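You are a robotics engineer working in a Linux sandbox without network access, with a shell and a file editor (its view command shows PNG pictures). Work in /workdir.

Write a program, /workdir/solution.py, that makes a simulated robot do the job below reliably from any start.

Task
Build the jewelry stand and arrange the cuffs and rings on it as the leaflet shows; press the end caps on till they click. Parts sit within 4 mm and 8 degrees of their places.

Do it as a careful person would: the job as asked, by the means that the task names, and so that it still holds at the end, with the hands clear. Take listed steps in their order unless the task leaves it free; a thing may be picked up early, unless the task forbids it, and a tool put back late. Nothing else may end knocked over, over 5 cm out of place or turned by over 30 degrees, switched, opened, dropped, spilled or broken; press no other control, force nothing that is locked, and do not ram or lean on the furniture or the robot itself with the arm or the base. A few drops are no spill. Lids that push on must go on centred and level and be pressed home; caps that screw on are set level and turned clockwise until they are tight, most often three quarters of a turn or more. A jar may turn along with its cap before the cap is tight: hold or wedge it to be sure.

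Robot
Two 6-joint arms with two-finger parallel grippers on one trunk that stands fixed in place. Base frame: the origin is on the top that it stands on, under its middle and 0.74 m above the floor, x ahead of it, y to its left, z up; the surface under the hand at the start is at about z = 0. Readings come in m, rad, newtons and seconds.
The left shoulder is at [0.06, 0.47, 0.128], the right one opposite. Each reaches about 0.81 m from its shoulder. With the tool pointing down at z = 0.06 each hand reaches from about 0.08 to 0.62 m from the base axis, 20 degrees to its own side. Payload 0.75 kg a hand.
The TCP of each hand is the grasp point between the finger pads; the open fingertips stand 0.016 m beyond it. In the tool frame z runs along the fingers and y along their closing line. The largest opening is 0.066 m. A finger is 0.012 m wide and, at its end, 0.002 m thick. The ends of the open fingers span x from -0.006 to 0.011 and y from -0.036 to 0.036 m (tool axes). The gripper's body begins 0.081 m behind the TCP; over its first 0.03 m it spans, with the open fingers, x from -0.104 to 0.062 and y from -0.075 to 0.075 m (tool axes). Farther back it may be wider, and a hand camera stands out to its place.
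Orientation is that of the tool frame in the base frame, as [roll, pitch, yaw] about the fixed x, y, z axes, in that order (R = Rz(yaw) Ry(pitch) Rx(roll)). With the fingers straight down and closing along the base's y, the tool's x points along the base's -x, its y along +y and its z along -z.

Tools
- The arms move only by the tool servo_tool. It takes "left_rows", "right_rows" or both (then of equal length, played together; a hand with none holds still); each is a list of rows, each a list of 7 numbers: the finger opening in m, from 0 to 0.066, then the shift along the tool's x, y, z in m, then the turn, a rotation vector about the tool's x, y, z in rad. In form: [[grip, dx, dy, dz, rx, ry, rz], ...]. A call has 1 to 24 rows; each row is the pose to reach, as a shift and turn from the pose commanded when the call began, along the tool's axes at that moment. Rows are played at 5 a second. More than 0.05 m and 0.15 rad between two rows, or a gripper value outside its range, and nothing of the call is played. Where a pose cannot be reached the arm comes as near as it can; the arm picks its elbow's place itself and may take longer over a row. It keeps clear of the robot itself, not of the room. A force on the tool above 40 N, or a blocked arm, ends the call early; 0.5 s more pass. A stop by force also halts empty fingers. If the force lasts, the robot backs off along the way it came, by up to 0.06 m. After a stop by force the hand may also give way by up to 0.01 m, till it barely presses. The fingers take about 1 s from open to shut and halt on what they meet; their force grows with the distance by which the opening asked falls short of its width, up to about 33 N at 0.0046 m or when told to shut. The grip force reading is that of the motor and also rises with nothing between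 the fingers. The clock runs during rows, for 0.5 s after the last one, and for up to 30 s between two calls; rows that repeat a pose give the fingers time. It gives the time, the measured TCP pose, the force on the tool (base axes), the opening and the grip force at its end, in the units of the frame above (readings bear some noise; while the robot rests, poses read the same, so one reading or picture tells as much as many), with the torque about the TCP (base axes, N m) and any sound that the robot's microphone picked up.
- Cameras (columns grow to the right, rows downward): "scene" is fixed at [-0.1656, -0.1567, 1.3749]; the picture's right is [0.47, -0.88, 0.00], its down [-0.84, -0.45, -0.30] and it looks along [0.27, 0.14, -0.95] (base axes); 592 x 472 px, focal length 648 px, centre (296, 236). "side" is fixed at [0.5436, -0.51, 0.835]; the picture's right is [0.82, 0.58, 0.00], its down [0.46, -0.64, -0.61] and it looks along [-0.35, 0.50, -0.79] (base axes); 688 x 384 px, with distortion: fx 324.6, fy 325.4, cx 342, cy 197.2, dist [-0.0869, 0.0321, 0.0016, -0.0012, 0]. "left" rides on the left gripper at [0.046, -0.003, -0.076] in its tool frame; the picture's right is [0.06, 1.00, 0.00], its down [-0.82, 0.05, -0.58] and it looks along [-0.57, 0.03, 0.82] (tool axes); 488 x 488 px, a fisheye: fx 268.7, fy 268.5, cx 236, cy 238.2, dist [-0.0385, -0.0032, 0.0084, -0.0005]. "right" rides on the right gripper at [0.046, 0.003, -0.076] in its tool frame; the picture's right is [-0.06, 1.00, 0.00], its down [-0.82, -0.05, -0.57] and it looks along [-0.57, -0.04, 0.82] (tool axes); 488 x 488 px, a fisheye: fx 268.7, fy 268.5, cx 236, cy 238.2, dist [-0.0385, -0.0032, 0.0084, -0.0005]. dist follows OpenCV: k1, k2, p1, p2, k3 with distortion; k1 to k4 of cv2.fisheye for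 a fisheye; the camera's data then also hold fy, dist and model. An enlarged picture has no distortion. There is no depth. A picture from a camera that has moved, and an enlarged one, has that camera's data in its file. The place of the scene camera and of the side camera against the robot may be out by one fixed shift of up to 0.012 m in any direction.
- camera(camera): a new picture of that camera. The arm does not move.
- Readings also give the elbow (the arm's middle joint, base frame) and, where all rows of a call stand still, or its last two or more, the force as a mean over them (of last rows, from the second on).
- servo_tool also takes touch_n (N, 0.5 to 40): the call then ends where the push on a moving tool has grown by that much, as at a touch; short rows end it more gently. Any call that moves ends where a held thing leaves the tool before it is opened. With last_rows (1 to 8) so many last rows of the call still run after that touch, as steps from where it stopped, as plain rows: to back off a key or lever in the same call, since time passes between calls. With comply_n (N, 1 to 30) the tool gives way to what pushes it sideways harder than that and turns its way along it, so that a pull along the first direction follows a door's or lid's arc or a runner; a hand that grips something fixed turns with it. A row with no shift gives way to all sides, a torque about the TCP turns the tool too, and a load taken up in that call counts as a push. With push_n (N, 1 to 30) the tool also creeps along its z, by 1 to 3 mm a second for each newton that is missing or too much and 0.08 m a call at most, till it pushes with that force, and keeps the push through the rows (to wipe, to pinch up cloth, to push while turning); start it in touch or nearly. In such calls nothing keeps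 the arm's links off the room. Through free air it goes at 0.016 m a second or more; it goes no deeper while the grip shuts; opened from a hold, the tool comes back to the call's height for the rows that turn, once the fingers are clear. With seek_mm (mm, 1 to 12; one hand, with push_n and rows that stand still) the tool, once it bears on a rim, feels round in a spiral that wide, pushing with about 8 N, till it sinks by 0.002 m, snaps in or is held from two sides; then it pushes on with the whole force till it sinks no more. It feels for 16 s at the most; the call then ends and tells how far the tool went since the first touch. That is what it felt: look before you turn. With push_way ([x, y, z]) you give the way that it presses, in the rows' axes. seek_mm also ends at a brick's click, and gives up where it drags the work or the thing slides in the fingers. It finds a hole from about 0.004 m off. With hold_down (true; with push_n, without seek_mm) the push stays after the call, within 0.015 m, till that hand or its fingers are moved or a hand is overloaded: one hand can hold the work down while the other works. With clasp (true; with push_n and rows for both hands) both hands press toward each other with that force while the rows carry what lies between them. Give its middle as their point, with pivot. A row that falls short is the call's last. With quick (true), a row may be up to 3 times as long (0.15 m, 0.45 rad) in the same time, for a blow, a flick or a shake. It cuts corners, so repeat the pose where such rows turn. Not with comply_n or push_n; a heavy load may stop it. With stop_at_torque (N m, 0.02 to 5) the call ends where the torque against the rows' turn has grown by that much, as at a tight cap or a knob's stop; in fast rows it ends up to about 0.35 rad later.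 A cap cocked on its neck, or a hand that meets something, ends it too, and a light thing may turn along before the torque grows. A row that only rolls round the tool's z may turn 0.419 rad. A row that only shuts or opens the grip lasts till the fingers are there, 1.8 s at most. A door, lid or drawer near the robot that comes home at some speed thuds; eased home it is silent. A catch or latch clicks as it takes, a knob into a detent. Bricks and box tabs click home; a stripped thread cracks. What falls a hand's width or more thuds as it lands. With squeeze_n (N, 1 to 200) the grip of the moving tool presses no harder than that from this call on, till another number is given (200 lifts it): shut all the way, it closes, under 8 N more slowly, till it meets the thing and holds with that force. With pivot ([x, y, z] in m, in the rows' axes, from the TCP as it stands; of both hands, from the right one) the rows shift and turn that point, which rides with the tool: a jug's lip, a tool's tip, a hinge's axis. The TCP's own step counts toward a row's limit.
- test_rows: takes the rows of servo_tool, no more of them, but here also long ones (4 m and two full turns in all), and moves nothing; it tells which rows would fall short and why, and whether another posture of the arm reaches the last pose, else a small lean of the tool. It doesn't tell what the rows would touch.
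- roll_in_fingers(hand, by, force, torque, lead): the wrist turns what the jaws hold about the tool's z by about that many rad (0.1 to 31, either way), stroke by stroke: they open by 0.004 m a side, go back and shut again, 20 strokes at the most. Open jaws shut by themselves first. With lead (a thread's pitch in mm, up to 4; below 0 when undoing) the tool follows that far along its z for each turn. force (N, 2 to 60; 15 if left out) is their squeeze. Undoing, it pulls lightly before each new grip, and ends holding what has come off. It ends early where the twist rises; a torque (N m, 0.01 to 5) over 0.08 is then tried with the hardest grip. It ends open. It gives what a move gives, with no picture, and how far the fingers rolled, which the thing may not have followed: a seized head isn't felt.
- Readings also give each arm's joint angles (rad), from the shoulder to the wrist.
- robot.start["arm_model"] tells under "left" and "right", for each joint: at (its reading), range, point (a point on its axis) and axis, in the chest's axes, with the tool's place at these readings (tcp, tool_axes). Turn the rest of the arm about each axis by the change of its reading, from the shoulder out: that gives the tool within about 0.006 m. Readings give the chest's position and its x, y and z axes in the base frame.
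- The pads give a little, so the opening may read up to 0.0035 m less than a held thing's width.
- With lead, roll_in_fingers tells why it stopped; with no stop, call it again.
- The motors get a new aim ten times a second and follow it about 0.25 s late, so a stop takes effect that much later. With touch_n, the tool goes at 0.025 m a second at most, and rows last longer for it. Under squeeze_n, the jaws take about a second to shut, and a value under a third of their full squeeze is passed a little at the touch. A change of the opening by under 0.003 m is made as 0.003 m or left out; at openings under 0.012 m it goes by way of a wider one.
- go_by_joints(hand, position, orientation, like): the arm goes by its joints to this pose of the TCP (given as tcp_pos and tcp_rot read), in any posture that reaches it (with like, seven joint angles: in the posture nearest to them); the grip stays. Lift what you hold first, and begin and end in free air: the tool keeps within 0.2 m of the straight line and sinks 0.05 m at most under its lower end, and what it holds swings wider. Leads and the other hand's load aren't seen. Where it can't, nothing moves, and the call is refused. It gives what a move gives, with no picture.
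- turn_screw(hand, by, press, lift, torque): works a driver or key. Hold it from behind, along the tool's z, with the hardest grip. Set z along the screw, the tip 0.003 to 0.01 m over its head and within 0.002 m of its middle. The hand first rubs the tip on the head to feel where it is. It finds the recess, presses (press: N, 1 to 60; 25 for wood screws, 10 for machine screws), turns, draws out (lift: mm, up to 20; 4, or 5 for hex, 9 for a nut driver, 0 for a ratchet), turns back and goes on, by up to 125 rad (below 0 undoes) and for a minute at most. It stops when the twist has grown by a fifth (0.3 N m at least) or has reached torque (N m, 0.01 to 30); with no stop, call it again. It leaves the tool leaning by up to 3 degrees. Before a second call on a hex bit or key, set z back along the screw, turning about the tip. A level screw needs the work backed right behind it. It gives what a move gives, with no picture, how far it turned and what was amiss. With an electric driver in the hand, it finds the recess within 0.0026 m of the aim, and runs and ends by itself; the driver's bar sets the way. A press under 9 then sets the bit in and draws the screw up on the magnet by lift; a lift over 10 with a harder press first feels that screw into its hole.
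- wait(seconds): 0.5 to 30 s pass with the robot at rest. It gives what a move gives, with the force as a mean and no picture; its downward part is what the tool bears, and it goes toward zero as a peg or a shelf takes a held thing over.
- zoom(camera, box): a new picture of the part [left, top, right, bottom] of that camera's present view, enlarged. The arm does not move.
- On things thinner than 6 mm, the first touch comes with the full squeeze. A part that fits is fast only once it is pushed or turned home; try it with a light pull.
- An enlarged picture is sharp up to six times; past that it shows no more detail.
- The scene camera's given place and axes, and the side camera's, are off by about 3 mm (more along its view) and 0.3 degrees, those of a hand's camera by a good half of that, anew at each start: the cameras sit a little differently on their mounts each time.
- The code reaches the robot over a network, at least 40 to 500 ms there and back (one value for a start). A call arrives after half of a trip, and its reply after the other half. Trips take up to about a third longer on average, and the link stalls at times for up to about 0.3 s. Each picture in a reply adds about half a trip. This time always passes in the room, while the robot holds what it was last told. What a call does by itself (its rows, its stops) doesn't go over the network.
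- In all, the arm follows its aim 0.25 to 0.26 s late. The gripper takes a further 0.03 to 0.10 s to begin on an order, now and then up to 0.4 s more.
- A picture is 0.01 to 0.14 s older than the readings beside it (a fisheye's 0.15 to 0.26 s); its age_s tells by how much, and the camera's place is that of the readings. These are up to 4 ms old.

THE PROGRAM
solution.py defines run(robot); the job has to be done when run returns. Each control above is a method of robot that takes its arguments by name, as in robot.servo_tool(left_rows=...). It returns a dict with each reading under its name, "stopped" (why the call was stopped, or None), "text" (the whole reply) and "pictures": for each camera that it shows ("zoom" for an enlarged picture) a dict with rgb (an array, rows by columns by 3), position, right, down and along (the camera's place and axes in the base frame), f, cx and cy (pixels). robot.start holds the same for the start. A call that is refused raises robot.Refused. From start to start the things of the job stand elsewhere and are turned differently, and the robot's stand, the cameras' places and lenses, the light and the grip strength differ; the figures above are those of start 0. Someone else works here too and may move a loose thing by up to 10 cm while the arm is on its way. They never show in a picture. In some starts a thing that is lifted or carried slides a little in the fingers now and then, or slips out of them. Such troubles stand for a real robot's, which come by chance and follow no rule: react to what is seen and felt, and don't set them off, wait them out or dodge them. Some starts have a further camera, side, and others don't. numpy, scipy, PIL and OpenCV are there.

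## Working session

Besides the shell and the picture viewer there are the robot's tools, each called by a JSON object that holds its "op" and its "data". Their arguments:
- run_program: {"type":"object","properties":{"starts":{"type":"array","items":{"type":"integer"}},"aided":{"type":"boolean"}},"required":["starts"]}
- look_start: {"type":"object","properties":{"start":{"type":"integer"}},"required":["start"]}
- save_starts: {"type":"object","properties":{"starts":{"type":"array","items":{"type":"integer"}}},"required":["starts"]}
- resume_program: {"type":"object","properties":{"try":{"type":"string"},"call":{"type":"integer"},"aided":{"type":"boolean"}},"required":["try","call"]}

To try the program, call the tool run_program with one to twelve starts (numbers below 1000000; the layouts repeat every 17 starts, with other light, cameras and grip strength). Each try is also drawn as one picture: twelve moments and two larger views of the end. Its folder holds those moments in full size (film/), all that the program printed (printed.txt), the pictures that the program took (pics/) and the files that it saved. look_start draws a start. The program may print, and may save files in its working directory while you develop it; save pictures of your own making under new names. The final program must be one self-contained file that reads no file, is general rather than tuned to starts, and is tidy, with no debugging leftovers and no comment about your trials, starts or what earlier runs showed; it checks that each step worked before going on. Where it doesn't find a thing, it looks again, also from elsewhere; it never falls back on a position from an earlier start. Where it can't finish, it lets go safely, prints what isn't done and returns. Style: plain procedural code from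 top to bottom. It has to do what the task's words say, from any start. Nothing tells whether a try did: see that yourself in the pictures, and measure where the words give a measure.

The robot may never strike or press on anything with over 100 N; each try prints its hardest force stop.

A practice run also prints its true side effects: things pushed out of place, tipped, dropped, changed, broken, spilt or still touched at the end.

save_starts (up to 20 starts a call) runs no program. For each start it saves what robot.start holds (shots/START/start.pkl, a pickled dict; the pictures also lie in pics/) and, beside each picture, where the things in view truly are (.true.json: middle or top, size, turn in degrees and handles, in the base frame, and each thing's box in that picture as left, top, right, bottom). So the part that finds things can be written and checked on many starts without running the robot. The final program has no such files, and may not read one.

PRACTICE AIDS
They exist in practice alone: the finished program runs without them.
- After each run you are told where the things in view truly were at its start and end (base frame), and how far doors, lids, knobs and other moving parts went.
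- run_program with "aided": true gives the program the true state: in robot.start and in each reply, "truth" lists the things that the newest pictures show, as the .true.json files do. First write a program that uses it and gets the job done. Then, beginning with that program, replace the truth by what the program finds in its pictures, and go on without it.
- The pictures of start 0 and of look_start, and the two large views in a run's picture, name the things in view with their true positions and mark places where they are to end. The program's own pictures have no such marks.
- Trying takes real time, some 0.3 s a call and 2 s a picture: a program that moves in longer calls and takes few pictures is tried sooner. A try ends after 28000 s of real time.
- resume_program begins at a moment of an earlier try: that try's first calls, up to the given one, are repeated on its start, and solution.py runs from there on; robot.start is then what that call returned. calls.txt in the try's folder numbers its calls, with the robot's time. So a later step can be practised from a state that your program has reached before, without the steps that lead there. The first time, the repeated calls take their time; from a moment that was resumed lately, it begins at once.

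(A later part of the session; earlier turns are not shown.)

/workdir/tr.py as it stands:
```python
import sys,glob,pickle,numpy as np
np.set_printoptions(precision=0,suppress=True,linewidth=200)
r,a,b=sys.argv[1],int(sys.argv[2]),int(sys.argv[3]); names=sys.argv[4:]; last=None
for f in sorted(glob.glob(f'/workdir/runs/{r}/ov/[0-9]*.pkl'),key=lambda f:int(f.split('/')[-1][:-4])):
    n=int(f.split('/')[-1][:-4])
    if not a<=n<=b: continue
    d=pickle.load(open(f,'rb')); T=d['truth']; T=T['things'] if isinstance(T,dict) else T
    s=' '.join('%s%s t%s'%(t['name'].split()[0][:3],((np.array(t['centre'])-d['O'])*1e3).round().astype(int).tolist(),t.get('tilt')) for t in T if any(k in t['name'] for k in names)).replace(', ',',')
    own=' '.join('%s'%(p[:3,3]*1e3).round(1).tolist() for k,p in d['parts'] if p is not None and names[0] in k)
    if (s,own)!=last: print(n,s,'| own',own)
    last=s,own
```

```bash
cd /workdir && cat src/f_look.py src/z_debug.py
```

```text
# ---------------------------------------------------------------------------------------- looking

def keep_to_work_area(cell, view):
    """Leaves out what a view shows beyond the free part of the table, and the arms."""
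    pixels = np.indices(view["free"][::8, ::8].shape).transpose(1, 2, 0)[..., ::-1] * 8 + 4
    places = onto_level(view, pixels, 15 * MM)
    x, y, _ = np.moveaxis(apply(inv(cell["base"]), places), -1, 0)
    inside = (x > -0.06) & (places[..., 0] < 0.23) & (np.abs(y) < 0.58) & (np.hypot(x, y) > 0.05)
    inside &= np.hypot(x - 0.06, np.abs(y) - 0.47) > 0.125
    inside &= unhidden(places.reshape(-1, 3), view["T"][:3, 3], SCREENS[-1:]).reshape(inside.shape)
    rows, columns = view["free"].shape
    view["free"] &= np.kron(inside, np.ones((8, 8), bool))[:rows, :columns]
    if view["fisheye"] is None:
        for arm in cell["arms"]:
            cover(view, view["free"], links(arm, arm["q"]))
            cover(view, view["free"], apply(true_tool(arm), np.r_[BODY, FINGER]))


def place_robot(cell, base):
    """Notes where the robot stands, and with that all the obstacles that stay where they are."""
    cell["base"] = base
    for arm in cell["arms"]:
        arm["shoulder"] = base @ SHOULDERS[arm["hand"]]
    cell["fixed"] = [solid(0, 0, -100, (900, 900, 100)), *GROUND, (LEAFLET, np.array([12, 215, 175]) * MM), *WALLS]
    cell["fixed"] += [(base @ T, size) for T, size in TRUNK]


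def locate_plate(cell):
    """Finds the plate in the scene camera's picture; that gives the places of camera and robot."""
    picture = cell["robot"].camera(camera="scene")["pictures"]["scene"]
    view = make_view(picture, camera_pose(picture))
    maps, points = edge_maps(np.sqrt(view["rgb"] + 10)), FIXTURE["points"][::3]
    trials = []
    for yaw in (0, -4, 4, -8, 8):
        shifts = lattice((230, 470, 81), (-150, 150, 101), (0, 0, 1))
        T = at(350, 0, 0, yaw)
        bins, _ = edge_bins(view, apply(T, points), FIXTURE["along"][::3] @ T[:3, :3].T)
        pixels = project(view, points @ T[:3, :3].T + shifts[:, None])
        scores = sum(sample(maps[k], pixels[:, bins == k]).sum(1) for k in np.unique(bins))
        trials.append(fit(view, FIXTURE, pose(shifts[scores.argmax()], T[:3, :3]), spread((5, 5, 9), (0.4, 0.4, 2))))
    best = max(trials, key=lambda trial: trial["support"])
    if best["support"] < 0.3:
        raise Setback("the plate isn't in sight")
    T = best["pose"]
    cell["scene"] = inv(T) @ view["T"]
    place_robot(cell, inv(pose(T[:3, 3] * [1, 1, 0], rot(2, np.arctan2(T[1, 0], T[0, 0])))))


def scene_view(cell):
    """A sharp view of the work area from the scene camera."""
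    robot = cell["robot"]
    whole = robot.camera(camera="scene")["pictures"]["scene"]
    view = make_view(whole, cell["scene"])
    keep_to_work_area(cell, view)
    box = np.array(cv2.boundingRect(view["free"]), float)
    size = np.array(view["free"].shape[::-1]) * 0.75 * MM / pixel_size(view, np.zeros(3))
    counts = np.ceil((box[2:] - size) / (0.92 * size)).astype(int) + 1
    zooms = []
    for left in np.linspace(box[0], box[0] + box[2] - size[0], counts[0]):
        for top in np.linspace(box[1], box[1] + box[3] - size[1], counts[1]):
            if view["free"][int(top):int(top + size[1]), int(left):int(left + size[0])].mean() > 0.03:
                corners = [left, top, left + size[0], top + size[1]]
                zooms.append(robot.zoom(camera="scene", box=[float(c) for c in corners])["pictures"]["zoom"])
    view = stitch(whole, zooms, cell["scene"])
    result = fit(view, FIXTURE, np.eye(4), spread((1.5, 1.5, 4), 0.3), blockers_of(cell["parts"]))
    if result["support"] > 0.3:
        cell["scene"] = view["T"] = inv(result["pose"]) @ view["T"]
    keep_to_work_area(cell, view)
    return view


def forget(part):
    part.update(pose=None, seat=None)


def rule_out(part):
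    """Forgets a part's pose, and notes that a find at this place came to nothing."""
    part["ruled out"].append(part["pose"][:3, 3])
    forget(part)


def survey(cell):
    """Parks the arms, checks each loose part in the scene camera's picture, and looks for the others."""
    for arm in cell["arms"]:
        park(arm)
    view, parts = scene_view(cell), cell["parts"]
    for part in [part for part in parts if part["pose"] is not None and not part["seat"]]:
        result = refit(view, part, part["pose"], LYING, blockers_of(parts, part))
        if result["support"] + result["weakest"] < 0.7 and result["length"] > 2 * part["shape"]["radius"]:
            forget(part)
    search(view, parts, 0.22)
    cell["surveyed"] = True


def finger_edges(opening):
    return lines([[(x, side * (y + opening / 2 / MM), z) for x, y, z in path]
                  for path in FINGER_EDGES for side in (1, -1)], 2)


def hand_picture(arm):
    note(arm, arm["robot"].wait(seconds=0.5))
    return arm["robot"].camera(camera=arm["hand"])["pictures"][arm["hand"]]


def cover_hand(view, tool, opening):
    """Leaves out what the fingers and the gripper's body hide from the hand's camera."""
    for near, far in zip(FINGER_SLICES[:-1], FINGER_SLICES[1:]):
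        for side in (1, -1):
            cover(view, view["free"], apply(tool, (np.r_[near, far] + Y * opening / 2) * [1, side, 1]), 5)
    for y in range(-75, 75, 10):
        cover(view, view["free"], apply(tool, lattice((-22, 24, 2), (y, y + 10, 2), (-81, -69, 2))), 5)


def calibrate_mount(arm):
    """Finds the camera's true place on the hand from the fingers in its picture."""
    covariance = spread(1.7, 0.25)
    for opening in (WIDE_OPEN, 40 * MM, 18 * MM):
        set_grip(arm, opening)
        picture = hand_picture(arm)
        arm.setdefault("mount", inv(SHOULDERS[arm["hand"]] @ chain(arm["q"])[2]) @ camera_pose(picture))
        result = fit(make_view(picture, arm["mount"]), finger_edges(arm["opening"]), np.eye(4), covariance)
        if result["support"] > 0.5:
            arm["mount"], covariance = inv(result["pose"]) @ arm["mount"], result["covariance"] + spread(0.3, 0.03)
    arm["grip"] = WIDE_OPEN


def landmarks(view, centre, parts, blockers):
    """The visible edges of the fixture and of some parts, as one shape with its origin at centre."""
    eye = view["T"][:3, 3]
    edges = [outline(FIXTURE, np.eye(4), eye, blockers)]
    edges += [outline(part["shape"], part["pose"], eye, [other for other in blockers if other[1] is not part["pose"]])
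              for part in parts if in_view(view, part["pose"][None, :3, 3])[0]]
    points, along, _ = (np.concatenate(column) for column in zip(*edges))
    near = norm(points - eye, axis=1) < 0.45
    return dict(points=points[near] - centre, along=along[near])


def look(arm, but=None):
    """Takes a picture with the hand's camera, and learns from the landmarks in it where the hand truly is."""
    held, parts, picture = arm["held"], arm["cell"]["parts"], hand_picture(arm)
    keep = np.r_[np.ones(18), np.full(6, np.exp(-norm(arm["q"] - arm["last look"]) / 0.5))]
    errors = arm["errors"] * keep
    doubt = arm["doubt"] * np.outer(keep, keep) + ERRORS * (1 - keep ** 2) + 0.03 * ERRORS * (keep < 1)
    tool = true_tool(arm, errors=errors)
    H = np.array([step_to(tool, T) for T in true_tool(arm, errors=errors + 1e-5 * np.eye(24))]).T / 1e-5
    view = make_view(picture, tool @ arm["mount"])
    cover_hand(view, tool, arm["opening"])
    blockers = blockers_of(parts) + ([(held["shape"], tool @ held["in hand"])] if held else [])
    marks = landmarks(view, tool[:3, 3], [p for p in parts if p["pose"] is not None and p is not but], blockers)
    prior = H @ doubt @ H.T
    tries = 4 if np.trace(prior[3:, 3:]) > DEG ** 2 else 1
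    result = max((fit(view, marks, pose(tool[:3, 3]), prior) for _ in range(tries)), key=lambda r: r["support"])
    view["located"] = result["support"] > 0.4 and result["length"] > 0.1
    if view["located"]:
        seen = pose(tool[:3, 3]) @ inv(result["pose"]) @ tool
        gain = doubt @ H.T @ inv(prior)
        errors = errors + gain @ step_to(tool, seen)
        errors[18:] += step_to(true_tool(arm, errors=errors), seen)
        doubt = doubt - gain @ (prior - result["covariance"]) @ gain.T
        tool = seen
    arm.update({"errors": errors, "doubt": (doubt + doubt.T) / 2, "last look": arm["q"]})
    return dict(view, T=tool @ arm["mount"], tool=tool, doubt=carried(H @ doubt @ H.T, -tool[:3, 3]))


def look_along(arm, point, ray, ahead, aside):
    """Looks at a point with a line of sight as near to a ray as the arm allows; None if it can't."""
    postures = vantages(arm, point, ahead, aside)
    if not len(postures):
        return None
    rays = unit(point - (true_tool(arm, postures) @ arm["mount"])[:, :3, 3])
    arm["grip"] = WIDE_OPEN
    travel(arm, postures[(rays @ ray - 0.02 * strain(postures)).argmax()])
    return look(arm)


def close_up(arm, view, point):
    """An enlarged part, round a point, of the view that the hand's camera has now."""
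    middle = np.clip(project(view, point), 80, np.array(view["free"].shape[::-1]) - 80)
    reply = arm["robot"].zoom(camera=arm["hand"], box=np.r_[middle - 80, middle + 80].tolist())
    near = dict(make_view(reply["pictures"]["zoom"], view["T"]), doubt=view["doubt"])
    slopes = (np.indices(near["free"].shape).transpose(1, 2, 0)[..., ::-1] - near["centre"]) / near["f"]
    points = apply(view["T"], np.dstack([slopes, np.ones(near["free"].shape)]))
    near["free"] &= in_view(view, points)
    return near


def calibrate(arm):
    """Looks at the plate from several sides, and at the arm's own side of the table."""
    calibrate_mount(arm)
    side = np.sign(SHOULDERS[arm["hand"]][1, 3])
    located = 0
    for x, y, share in ((-40, 60, 0.5), (-20, 20, 0.1), (-60, 0, 0.9), (-130, 260, 0.5), (-40, 100, 0.3), (0, 60, 0.7)):
        postures = vantages(arm, np.array([x, side * y, 20]) * MM, 0.19)
        if len(postures) and located < 4:
            travel(arm, postures[int(share * len(postures))])
            located += look(arm)["located"]
    park(arm)
    if located < 2:
        raise Setback(f"the {arm['hand']} hand's camera doesn't find the plate")


def hunt(cell, is_found):
    """Looks for missing parts with the hands' cameras, all over the table, till is_found() says so."""
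    for arm in cell["arms"]:
        side = np.sign(SHOULDERS[arm["hand"]][1, 3])
        for x, y in ((430, 330), (400, 140), (260, 300), (250, 80), (100, 220), (300, 480)):
            postures = vantages(arm, apply(cell["base"], np.array([x, side * y, 10]) * MM), 0.18)
            if len(postures) and not is_found():
                travel(arm, postures[strain(postures).argmin()])
                view = look(arm)
                keep_to_work_area(cell, view)
                search(view, cell["parts"], 0.33)
        park(arm)


import time as _time, os as _os, pickle as _pickle, traceback as _tb
np.set_printoptions(precision=1,suppress=True,linewidth=220)
_S=dict(clock=0,truth=None,O=None,n=0,pic=0,ov=None,cell=None,f=None,t0=_time.time())
def _L(*a):
    _S['f'].write('%.0f '%_S['clock']+' '.join(str(x) for x in a)+'\n'); _S['f'].flush()
class _Spy:
    def __init__(s,r): s._r=r; s.Refused=r.Refused; s.start=r.start
    def __getattr__(s,n):
        f=getattr(s._r,n)
        def g(*a,**k):
            r=f(*a,**k); _S['clock']=r.get('clock',_S['clock']); _S['n']+=1; _S['r']=r
            if r.get('truth'): _S['truth']=r['truth']
            odd=[l for l in r['text'].split('\n') if l and not l.startswith(('clock','left_','right_','chest','left joints','right joints')) and n not in('camera','zoom')]
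            if odd or r.get('stopped'): _L('   REPLY',_S['n'],r.get('stopped'),odd)
            return r
        return g
def _things(t): return t['things'] if isinstance(t,dict) else t
def _err(part,T):
    if not _S['truth'] or _S['O'] is None or T is None: return ''
    c=apply(T,np.array([0,0,0.004*(part['kind']=='cuff')]))
    cand=[t for t in _things(_S['truth']) if part['kind'] in t['name'].replace('earring','').replace('ring cone','cone') and (part['kind'] not in('cuff','ring') or part['colour'] in t['name'])]
    if not cand: return 'no truth'
    t=min(cand,key=lambda t:norm(np.array(t['centre'])-_S['O']-c))
    return 'err%s tilt %.0f/%s'%((c-np.array(t['centre'])+_S['O'])*1e3,np.degrees(np.arccos(np.clip(T[2,2],-1,1))),t.get('tilt'))
def _p(T): return 'None' if T is None else '%s%s'%(T[:3,3]*1e3,Rotation.from_matrix(T[:3,:3]).as_euler('xyz',degrees=True).round())
def _wrap(name):
    def deco(w):
        f=globals()[name]; globals()[name]=lambda *a,**k:w(f,*a,**k)
    return deco
def _flush():
    if _S['ov'] is not None: cv2.imwrite('ov/%03d.jpg'%_S['ov'][2],_S['ov'][1][...,::-1],[cv2.IMWRITE_JPEG_QUALITY,88])
    _S['ov']=None
def _draw(view,shape,T,blockers,col):
    k=2 if view['fisheye'] is not None else 1
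    if _S['ov'] is None or _S['ov'][0] is not view['rgb']:
        _flush(); im=(255*(view['rgb']/255)**0.7).astype(np.uint8); im[view['free']==0]//=2
        _S['ov']=(view['rgb'],cv2.resize(im,None,fx=k,fy=k,interpolation=cv2.INTER_CUBIC),_S['n'])
    P=outline(shape,T,view['T'][:3,3],blockers)[0]
    for u in (project(view,P[in_view(view,P)])+0.5)*k-0.5 if len(P) else []:
        cv2.circle(_S['ov'][1],tuple(np.rint(u*16).astype(int).tolist()),10,col,-1,cv2.LINE_AA,4)
@_wrap('fit')
def _(f,view,shape,guess,cov,blockers=()):
    r=f(view,shape,guess,cov,blockers); _S['fit']=r; _S['fits']=_S.get('fits',[])[-9:]+[dict(r,_s=shape)]
    if view['fisheye'] is not None and not _S.get('searching'): _draw(view,shape,r['pose'],blockers,(0,255,0) if 'planes' in shape else (255,255,0))
    return r
@_wrap('search')
def _(f,view,parts,least):
    new=[p for p in parts if p['pose'] is None]; t=_time.process_time(); _S['searching']=1
    if view['fisheye'] is None and new: _pickle.dump(dict(rgb=view['rgb'].astype(np.uint8),T=view['T'],f=view['f'],centre=view['centre'],free=np.packbits(view['free']),known=[p['pose'] for p in parts],base=_S['cell']['base']),open('view%03d.pkl'%_S['n'],'wb'))
    f(view,parts,least); _S['searching']=0
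    _L('search',_S['n'],'%.0fs'%(_time.process_time()-t))
    for p in new: _L('   found',p['name'],_p(p['pose']),'m%.2f'%p.get('merit',0),_err(p,p['pose']))
    _draw(view,FIXTURE,np.eye(4),(),(255,255,0))
    for p in parts:
        if p['pose'] is not None: _draw(view,p['shape'],p['pose'],blockers_of(parts,p),(0,255,0))
    _flush()
@_wrap('set_up')
def _(f,robot):
    _S['cell']=f(robot); return _S['cell']
@_wrap('locate_plate')
def _(f,cell):
    f(cell); _L('plate',_p(inv(cell['base'])),_S['O'])
@_wrap('calibrate_mount')
def _(f,arm):
    f(arm); _L('mount',_p(arm['mount']),'%.2f'%_S['fit']['support'])
@_wrap('look')
def _(f,arm,but=None):
    v=f(arm,but); r=_S['fit']
    _pickle.dump(dict(png=cv2.imencode('.png',v['rgb'].astype(np.uint8))[1],free=np.packbits(v['free']),**{k:v[k] for k in('T','tool','f','centre','fisheye','doubt')},opening=arm['opening'],hand=arm['hand'],parts=[(p['name'],p['pose']) for p in arm['cell']['parts']],held=arm['held'] and (arm['held']['name'],arm['held']['in hand']),truth=_S['truth'],O=_S['O']),open('ov/%03d.pkl'%_S['n'],'wb'))
    _L('  look',_S['n'],arm['hand'][0],'sup %.2f len %.2f'%(r['support'],r['length']),'' if v['located'] else 'LOST','corr',step_to(pose(v['tool'][:3,3]),r['pose'])[3:]*1e3,(_S.get('pre',v['tool'])[:3,3]-v['tool'][:3,3])*1e3,'rest',arm['errors'][18:]*1e3); return v
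@_wrap('play')
def _(f,arm,c):
    r=f(arm,c)
    if 'shoulder' in arm: _S['pre']=true_tool(arm)
    return r
@_wrap('sight')
def _(f,arm,part):
    T=part['pose']; _S['fits']=[]; _S['g']=[]
    try: return f(arm,part)
    finally: _L('  sight',_S['n'],part['name'],' '.join('%.2f/%.2f'%(r['support'],r['weakest']) for r in _S['fits'] if r['length']<8*part['shape']['radius']*4 and 'planes' in r['_s']),'moved',step_to(T,part['pose'] if part['pose'] is not None else T)*np.r_[[1e3]*3,[57.3]*3],_p(part['pose']),_err(part,part['pose']))
@_wrap('is_reversed')
def _(f,view,part,blockers,margin):
    r=f(view,part,blockers,margin); _L('  flip',_S['n'],part['name'],'seated' if part['seat'] else 'side' if margin==1 else 'top','%.2f'%(_S['g'][-1]/_S['g'][-2]),r); return r
@_wrap('refit')
def _(f,*a):
    r=f(*a); _S['g']=_S.get('g',[])[-20:]+[r['gain']+1e-9]; return r
@_wrap('aim')
def _(f,arm,target,near,view):
    part=arm['held']; T=f(arm,target,near,view); k=len(target['parents'])
    _L('  aim',' '.join('%.2f'%r['support'] for r in _S['fits'][len(_S['fits'])-k:]),'goal',step_to(target['pose'],T@part['in hand'])[:3]*1e3,_err(part,true_tool(arm)@part['in hand'])); return T
@_wrap('sight_in_hand')
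def _(f,arm,view,target):
    part=arm['held']; H=part['in hand']
    try: f(arm,view,target)
    finally: _L('  inhand',_S['n'],' '.join('%.2f'%r['support'] for r in _S['fits'][-3:]),'slid',step_to(H,part['in hand'])*np.r_[[1e3]*3,[57.3]*3],_err(part,true_tool(arm)@part['in hand']))
@_wrap('glide')
def _(f,arm,T,learn=True):
    f(arm,T,learn); e=step_to(T,true_tool(arm))*1e3; _L('      glide',_S['n'],'z%.1f'%(T[2,3]*1e3),'miss',e,'F',np.array(_S['r'][arm['hand']+'_contact_force']),*(['sag',arm['sag']*1e3,'band',arm['band']] if learn else [_err(arm['held'],true_tool(arm)@arm['held']['in hand']) if arm['held'] else '']))
@_wrap('travel')
def _(f,arm,q):
    t=_S['clock']; a=arm['adrift']; f(arm,q); _L('    travel',_S['n'],arm['hand'][0],'%.0fs'%(_S['clock']-t),'q',(q*57.3).round(),'miss',(arm['q']-q)*1e3,'resync' if a else '')
@_wrap('lower')
def _(f,arm,T,entry,*a):
    h=f(arm,T,entry,*a); p=arm['held']; _L('  lower',_S['n'],'%.1f of %.0f'%(h*1e3,entry*1e3),*([_p(true_tool(arm)@p['in hand']),_err(p,true_tool(arm)@p['in hand'])] if p else [])); return h
@_wrap('set_grip')
def _(f,arm,o):
    f(arm,o); _L('    grip %.1f -> %.1f'%(o*1e3,arm['opening']*1e3),_S['r'][arm['hand']+'_grip_force'])
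@_wrap('push_till_click')
def _(f,arm):
    g=globals()['play']; T=true_tool(arm); Q=[]
    def p(arm,c):
        g(arm,c); Q.append('%.0f:%s'%(arm['force'],(apply(true_tool(arm),TIP_CORNER)-apply(T,TIP_CORNER))*1e3))
    globals()['play']=p
    try: f(arm)
    finally: globals()['play']=g
    _L('  pressed',arm['clicked'],arm['hand'],'%.0f'%np.degrees(np.arccos(-T[2,2])),apply(T,TIP_CORNER)*1e3,*Q[::3],*Q[-2:])
@_wrap('press_home')
def _(f,cell,seat):
    _L('PRESS',_S['n']); f(cell,seat); _L('  after press',_p(seat['part']['pose']),_err(seat['part'],seat['part']['pose']))
@_wrap('measure')
def _(f,view,part,slack,blockers):
    r=f(view,part,slack,blockers); _S.setdefault('m',[]).append((part,r)); return r
@_wrap('inspect')
def _(f,cell):
    _S['m']=[]; _dump(cell); f(cell)
    for s in cell['seats']:
        p=s['part']; _L('  inspect',s['name'],is_done(s),' '.join('%.2f/%.2f/%.0f'%(r['support'],r['weakest'],r['length']/p['shape']['radius']) for q,r in _S['m'] if q is p),*([step_to(s['pose'],p['pose'])[:3]*1e3,_err(p,p['pose'])] if p['pose'] is not None else []))
def _ix(l,x): return None if x is None else [i for i,y in enumerate(l) if y is x][0]
def _dump(cell):
    _pickle.dump(dict(base=cell['base'],scene=cell['scene'],surveyed=cell['surveyed'],O=_S['O'],n=_S['n'],arms=[{k:v for k,v in a.items() if k not in('robot','cell','held')} for a in cell['arms']],
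        parts=[(p['pose'],_ix(cell['seats'],p['seat']),p['ruled out'],p['fallen']) for p in cell['parts']],seats=[(_ix(cell['parts'],s['part']),s['clicked'],s['tries']) for s in cell['seats']]),open('ov/state%04d.pkl'%_S['n'],'wb'))
def _load(cell,d):
    place_robot(cell,d['base']); cell.update(scene=d['scene'],surveyed=d['surveyed']); _S['O']=d['O']; _S['n']=d['n']
    for a,b in zip(cell['arms'],d['arms']): a.update(b)
    for p,(T,s,r,*x) in zip(cell['parts'],d['parts']): p.update({'fallen':any(x),'pose':T,'seat':None if s is None else cell['seats'][s],'ruled out':r})
    for s,(p,c,t) in zip(cell['seats'],d['seats']): s.update(part=None if p is None else cell['parts'][p],clicked=c,tries=max(t-1,0))
@_wrap('work_on')
def _(f,cell,seat):
    _dump(cell)
    if _STOP and _ix(cell['seats'],seat)>=_STOP: raise _Stop()
    f(cell,seat)
@_wrap('get_bearings')
def _(f,cell):
    if _STATE: _load(cell,_pickle.loads(__import__('base64').b64decode(_STATE)))
    else: f(cell)
class _Stop(Exception): pass
_STOP=0; _STATE=None
@_wrap('plan')
def _(f,cell,parts,seat):
    t=_time.process_time(); m=f(cell,parts,seat)
    if not m: return m
    _L('PLAN',_S['n'],m['part']['name'],m['arm']['hand'],'cost %.1f'%m['cost'],'direct' if m['target'] is seat else 'VIA '+_p(m['target']['pose']),'w%.0f'%(m['width']*1e3),'tilts %.0f %.0f'%tuple(np.degrees(np.arccos(-m[k][2,2])) for k in('take','put')),'%.1fs'%(_time.process_time()-t)); return m
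@_wrap('leave')
def _(f,arm,t):
    p=arm['held']; f(arm,t); _L('PUT',p['name'],'seated' if p['seat'] else 'loose' if t['seat'] else 'aside',_p(p['pose']))
_init=Setback.__init__
def _sb(s,*a): _L('SETBACK',_S['n'],*a); _init(s,*a)
Setback.__init__=_sb
_real_run=run
def run(robot):
    _os.makedirs('ov',exist_ok=True); _S['f']=open('log.txt','w'); t=robot.start.get('truth')
    if t:
        _S['truth']=t; c=[x['centre'] for x in _things(t) if x['name']=='ring cone' and abs(x['centre'][2]-0.047)<0.002]
        for x,y in [(x,y) for x in (.375,.325) for y in (.06,.01,-.04)]:
            if any(abs(k[0]-x-.075)<.003 and min(abs(k[1]-y+.18),abs(k[1]-y+.235))<.002 for k in c): _S['O']=np.array([x,y,0])
    try: _real_run(_Spy(robot))
    except _Stop: pass
    except Exception as e: open('crash.txt','w').write(_tb.format_exc()); _L('CRASH',repr(e)); print('CRASH',repr(e))
    finally: _flush(); _L('END calls',_S['n'],'cpu %.0f real %.0f'%(_time.process_time(),_time.time()-_S['t0']))
_TEST=''
@_wrap('aim')
def _(f,arm,target,near,view):
    T=f(arm,target,near,view)
    return pose((0,0.006,0))@T if 'shift' in _TEST and target.get('name')=='black cuff' and not _S.get('shifted') else T
@_wrap('straighten')
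def _(f,cell,part,seat):
    _S['shifted']=1; _L('PLAN',_S['n'],'a','STR','-',part['name'],_p(part['pose'])); f(cell,part,seat)
@_wrap('hand_picture')
def _(f,arm):
    _S['whole']=f(arm); return _S['whole']
@_wrap('close_up')
def _(f,arm,view,point):
    n=_S['n']; v=f(arm,view,point); _pickle.dump(dict(zoom=_S['r']['pictures']['zoom']),open('ov/z%03d.pkl'%n,'wb')); return v
@_wrap('roll_evidence')
def _(f,*a):
    e=f(*a); _S['ev'].append(e); return e
@_wrap('measure_roll')
def _(f,cell,part,c):
    _S['ev']=[]; f(cell,part,c); e=sum(_S['ev'])+0*ROLLS
    _L('  roll',part['name'],len(_S['ev']),'%+.0f'%(ROLLS[(e-0.06*np.abs(ROLLS)/DEG).argmax()]/DEG),_err(part,part['pose']),(e-e.max())[::5].round().astype(int).tolist())
@_wrap('aim')
def _(f,arm,target,near,view):
    T=f(arm,target,near,view); p=arm['held']
    if 'roll' in _TEST and target.get('name')=='teal cuff' and not _S.get('shifted') and true_tool(arm)[2,3]-T[2,3]<0.012:
        return rolled(T@p['in hand'],14*DEG)@inv(p['in hand'])
    return T
@_wrap('let_go')
def _(f,arm):
    p=arm['held']; f(arm)
    if 'roll' in _TEST and p['name']=='teal cuff' and p['seat'] and not _S.get('shifted'): p['pose']=rolled(p['pose'],-14*DEG)
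```

```bash
cd /workdir && cat ev.py tb.sh; ls runs | tail -50 | tr '\n' ' '; for r in 022 023 024 025 026 027 028; do python3 ev.py $r | cut -c1-420 | head -12; done
```

```text
import sys,glob,pickle,numpy as np
N={'gold cuff':(35,54,93),'silver cuff':(35,18,93),'black cuff':(35,-18,93),'teal cuff':(35,-54,93),'bar':(35,0,98)}
for a in sys.argv[1:]:
  for r in sorted(glob.glob(f'/workdir/runs/{a}*')):
    fs=sorted(glob.glob(r+'/ov/[0-9]*.pkl'),key=lambda f:int(f.split('/')[-1][:-4]))
    last={}
    for f in fs[-4:]:
        d=pickle.load(open(f,'rb')); T=d['truth']
        if not T: continue
        T=T['things'] if isinstance(T,dict) else T
        for t in T:
            c=(np.array(t['centre'])-d['O'])*1e3
            if c[2]>60: last[t['name']+('' if 'cuff' in t['name'] or 'bar' in t['name'] else '+-'[int(c[1]<0)])]=(c,t)
    print(r.split('/')[-1],' '.join('%s%s[%.0f,%.0f,%.0f]t%s'%(k[:3],k[-3:],c[0]-35,c[1]-round(c[1]/18)*18 if 'cuff' in k or 'bar' in k else c[1]-86*np.sign(c[1]),c[2],t.get('tilt')) for k,(c,t) in sorted(last.items(),key=lambda x:x[0][::-1])))
print(t)
python3 tr.py $1 $2 $3 bar cuff | sed 's/| own.*//' | sed -E 's/ (gol|sil|bla|tea)\[-?[0-9]+,-?[0-9]+,[0-9]{2}\]( t[0-9]+)/\2/g; s/ (gol|sil|bla|tea)\[(-?[0-9]+),-?[0-9]+,([0-9]{3})\]/ \1@\2,\3/g; s/vel\[([0-9]+),[^]]*\]/\1/' | awk '{k=$0; sub(/^[0-9]+ /,"",k); if(k!=l) printf "%s| ", $0; l=k}'; echo
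007_start1 007_start3 007_start6 008_start1 008_start3 009_start1 010_start0 010_start6 011_start0 012_start0 013_start0 014_start0 014_start4 014_start6 015_start0 015_start4 015_start6 016_start0 017_start0 018_start0 019_start0 020_start1021 020_start1023 020_start1029 021_start1020 021_start1022 021_start1029 021_start1032 022_start1022 022_start1025 022_start1028 022_start1032 023_start1024 023_start1026 023_start1027 023_start1032 024_start1030 024_start1031 024_start1033 024_start1034 025_start1030 026_start1030 027_start1022 027_start1025 027_start1035 027_start1036 028_start1022 028_start1025 028_start1035 028_start1036 022_start1022 walht+[-0,0,71]t0 walht-[1,0,71]t0 velbar[1,0,98]t15
022_start1025 walht+[-0,0,71]t0 walht-[-0,0,71]t0 velbar[1,0,98]t15
022_start1028 walht+[1,0,71]t0 walht-[-0,-1,71]t2 velbar[-0,-3,98]t15
022_start1032 walht-[-0,1,71]t0
{'name': 'brass end cap', 'centre': [0.201, 0.289, 0.016], 'size': [0.022, 0.042, 0.014], 'yaw': -131.0, 'tilt': 0, 'foot_top_z': [0.009, 0.023]}
023_start1024 braap+[-0,0,123]t0 walht+[-0,0,71]t0 braap-[-0,0,123]t0 walht-[-0,0,71]t0 goluff[1,1,93]t3 blauff[1,-1,93]t3 teauff[-0,0,93]t3 siluff[2,-1,93]t3 velbar[-0,1,98]t15
023_start1026 braap+[-0,0,123]t0 walht+[-0,0,71]t0 braap-[1,1,123]t0 walht-[1,1,71]t0 goluff[-0,1,93]t3 blauff[-0,1,93]t3 teauff[-0,0,93]t3 siluff[-1,0,93]t3 velbar[1,1,98]t15
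023_start1027 braap+[-0,0,123]t0 walht+[-0,0,71]t0 braap-[1,0,123]t0 walht-[1,0,71]t0 goluff[-0,1,93]t3 blauff[-0,1,93]t3 teauff[-0,-1,93]t3 siluff[-0,0,93]t3 velbar[1,0,98]t15
023_start1032 braap+[1,0,123]t0 walht+[1,0,71]t0 braap-[-0,0,123]t0 walht-[-0,0,71]t0 goluff[1,1,93]t1 blauff[-0,-0,92]t24 teauff[-0,0,93]t26 siluff[2,0,93]t33 velbar[-0,1,98]t46
{'name': 'brass end cap', 'centre': [0.411, 0.096, 0.123], 'size': [0.022, 0.042, 0.014], 'yaw': -89.0, 'tilt': 0, 'foot_top_z': [0.116, 0.13]}
024_start1030 braap+[1,0,123]t0 walht+[1,0,71]t0 braap-[-0,1,123]t0 walht-[-0,1,71]t0 goluff[-0,1,92]t20 blauff[-1,-1,92]t24 teauff[-2,1,93]t13 siluff[-1,2,92]t24 velbar[-0,0,98]t76
024_start1031 braap+[-0,0,123]t0 walht+[-0,0,71]t0 braap-[-0,0,123]t0 walht-[-0,0,71]t0 goluff[-0,1,93]t0 blauff[1,0,93]t6 teauff[-0,0,93]t2 siluff[1,0,93]t3 velbar[-0,0,98]t45
024_start1033 braap+[-0,0,123]t0 walht+[-0,0,71]t0 braap-[-0,1,123]t0 walht-[-0,1,71]t0 goluff[-0,1,93]t3 blauff[1,-1,93]t3 teauff[1,0,93]t3 siluff[-0,1,93]t3 velbar[-1,0,98]t15
024_start1034 braap+[-0,0,123]t0 walht+[-0,0,71]t0 braap-[-0,1,123]t0 walht-[-0,1,71]t0 goluff[2,2,93]t1 blauff[-0,-0,93]t3 teauff[1,0,93]t3 siluff[2,0,93]t3 velbar[-0,2,98]t15
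{'name': 'brass end cap', 'centre': [0.41, 0.096, 0.123], 'size': [0.022, 0.042, 0.014], 'yaw': -90.0, 'tilt': 0, 'foot_top_z': [0.116, 0.13]}
025_start1030 braap+[1,0,123]t0 walht+[1,0,71]t0 braap-[-0,1,123]t0 walht-[-0,1,71]t0 goluff[-0,1,92]t20 blauff[-1,-1,92]t24 teauff[-2,1,93]t13 siluff[-1,2,92]t24 velbar[-0,0,98]t76
{'name': 'brass end cap', 'centre': [0.411, 0.096, 0.123], 'size': [0.022, 0.042, 0.014], 'yaw': 90.0, 'tilt': 0, 'foot_top_z': [0.116, 0.13]}
026_start1030 braap+[1,0,123]t0 walht+[1,0,71]t0 braap-[-0,1,123]t0 walht-[-0,1,71]t0 goluff[-0,1,92]t20 blauff[-1,-1,92]t24 teauff[-2,1,93]t13 siluff[-1,2,92]t24 velbar[-0,0,98]t76
{'name': 'brass end cap', 'centre': [0.411, 0.096, 0.123], 'size': [0.022, 0.042, 0.014], 'yaw': 90.0, 'tilt': 0, 'foot_top_z': [0.116, 0.13]}
027_start1022 walht+[-135,41,64]t0 walht-[2,0,91]t1
027_start1025 walht+[-117,69,64]t0 walht-[-3,3,85]t1
027_start1035 walht+[-77,154,64]t0 walht-[-0,0,88]t0
027_start1036 walht+[-121,238,64]t0 walht-[-1,1,90]t0
{'name': 'brass end cap', 'centre': [0.176, 0.175, 0.013], 'size': [0.022, 0.042, 0.014], 'yaw': 48.0, 'tilt': 17, 'foot_top_z': [0.0, 0.027]}
028_start1022 braap+[-0,0,123]t0 walht+[-0,0,71]t0 braap-[-0,0,123]t0 walht-[-0,0,71]t0 goluff[2,1,93]t3 blauff[1,-0,93]t3 teauff[2,-1,93]t6 siluff[2,0,93]t3 velbar[-0,1,98]t15
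028_start1025 braap+[-0,0,123]t0 walht+[-0,0,71]t0 braap-[-0,0,123]t0 walht-[-0,0,71]t0 goluff[-3,2,86]t132 blauff[-1,-1,89]t97 teauff[-1,0,91]t66 velbar[-1,1,98]t114
028_start1035 braap+[-0,0,123]t0 walht+[-0,0,71]t0 braap-[1,0,123]t0 walht-[1,0,71]t0 goluff[2,0,93]t3 blauff[3,1,93]t2 teauff[2,1,93]t3 siluff[2,0,93]t3 velbar[-0,1,98]t76
028_start1036 braap+[-0,0,123]t0 walht+[-0,0,71]t0 braap-[-0,0,123]t0 walht-[-0,0,71]t0 goluff[2,0,93]t1 blauff[2,-1,93]t1 teauff[-2,-2,93]t4 siluff[-0,0,93]t4 velbar[-1,0,98]t15
{'name': 'brass end cap', 'centre': [0.41, 0.046, 0.123], 'size': [0.022, 0.042, 0.014], 'yaw': 88.0, 'tilt': 0, 'foot_top_z': [0.116, 0.13]}
```

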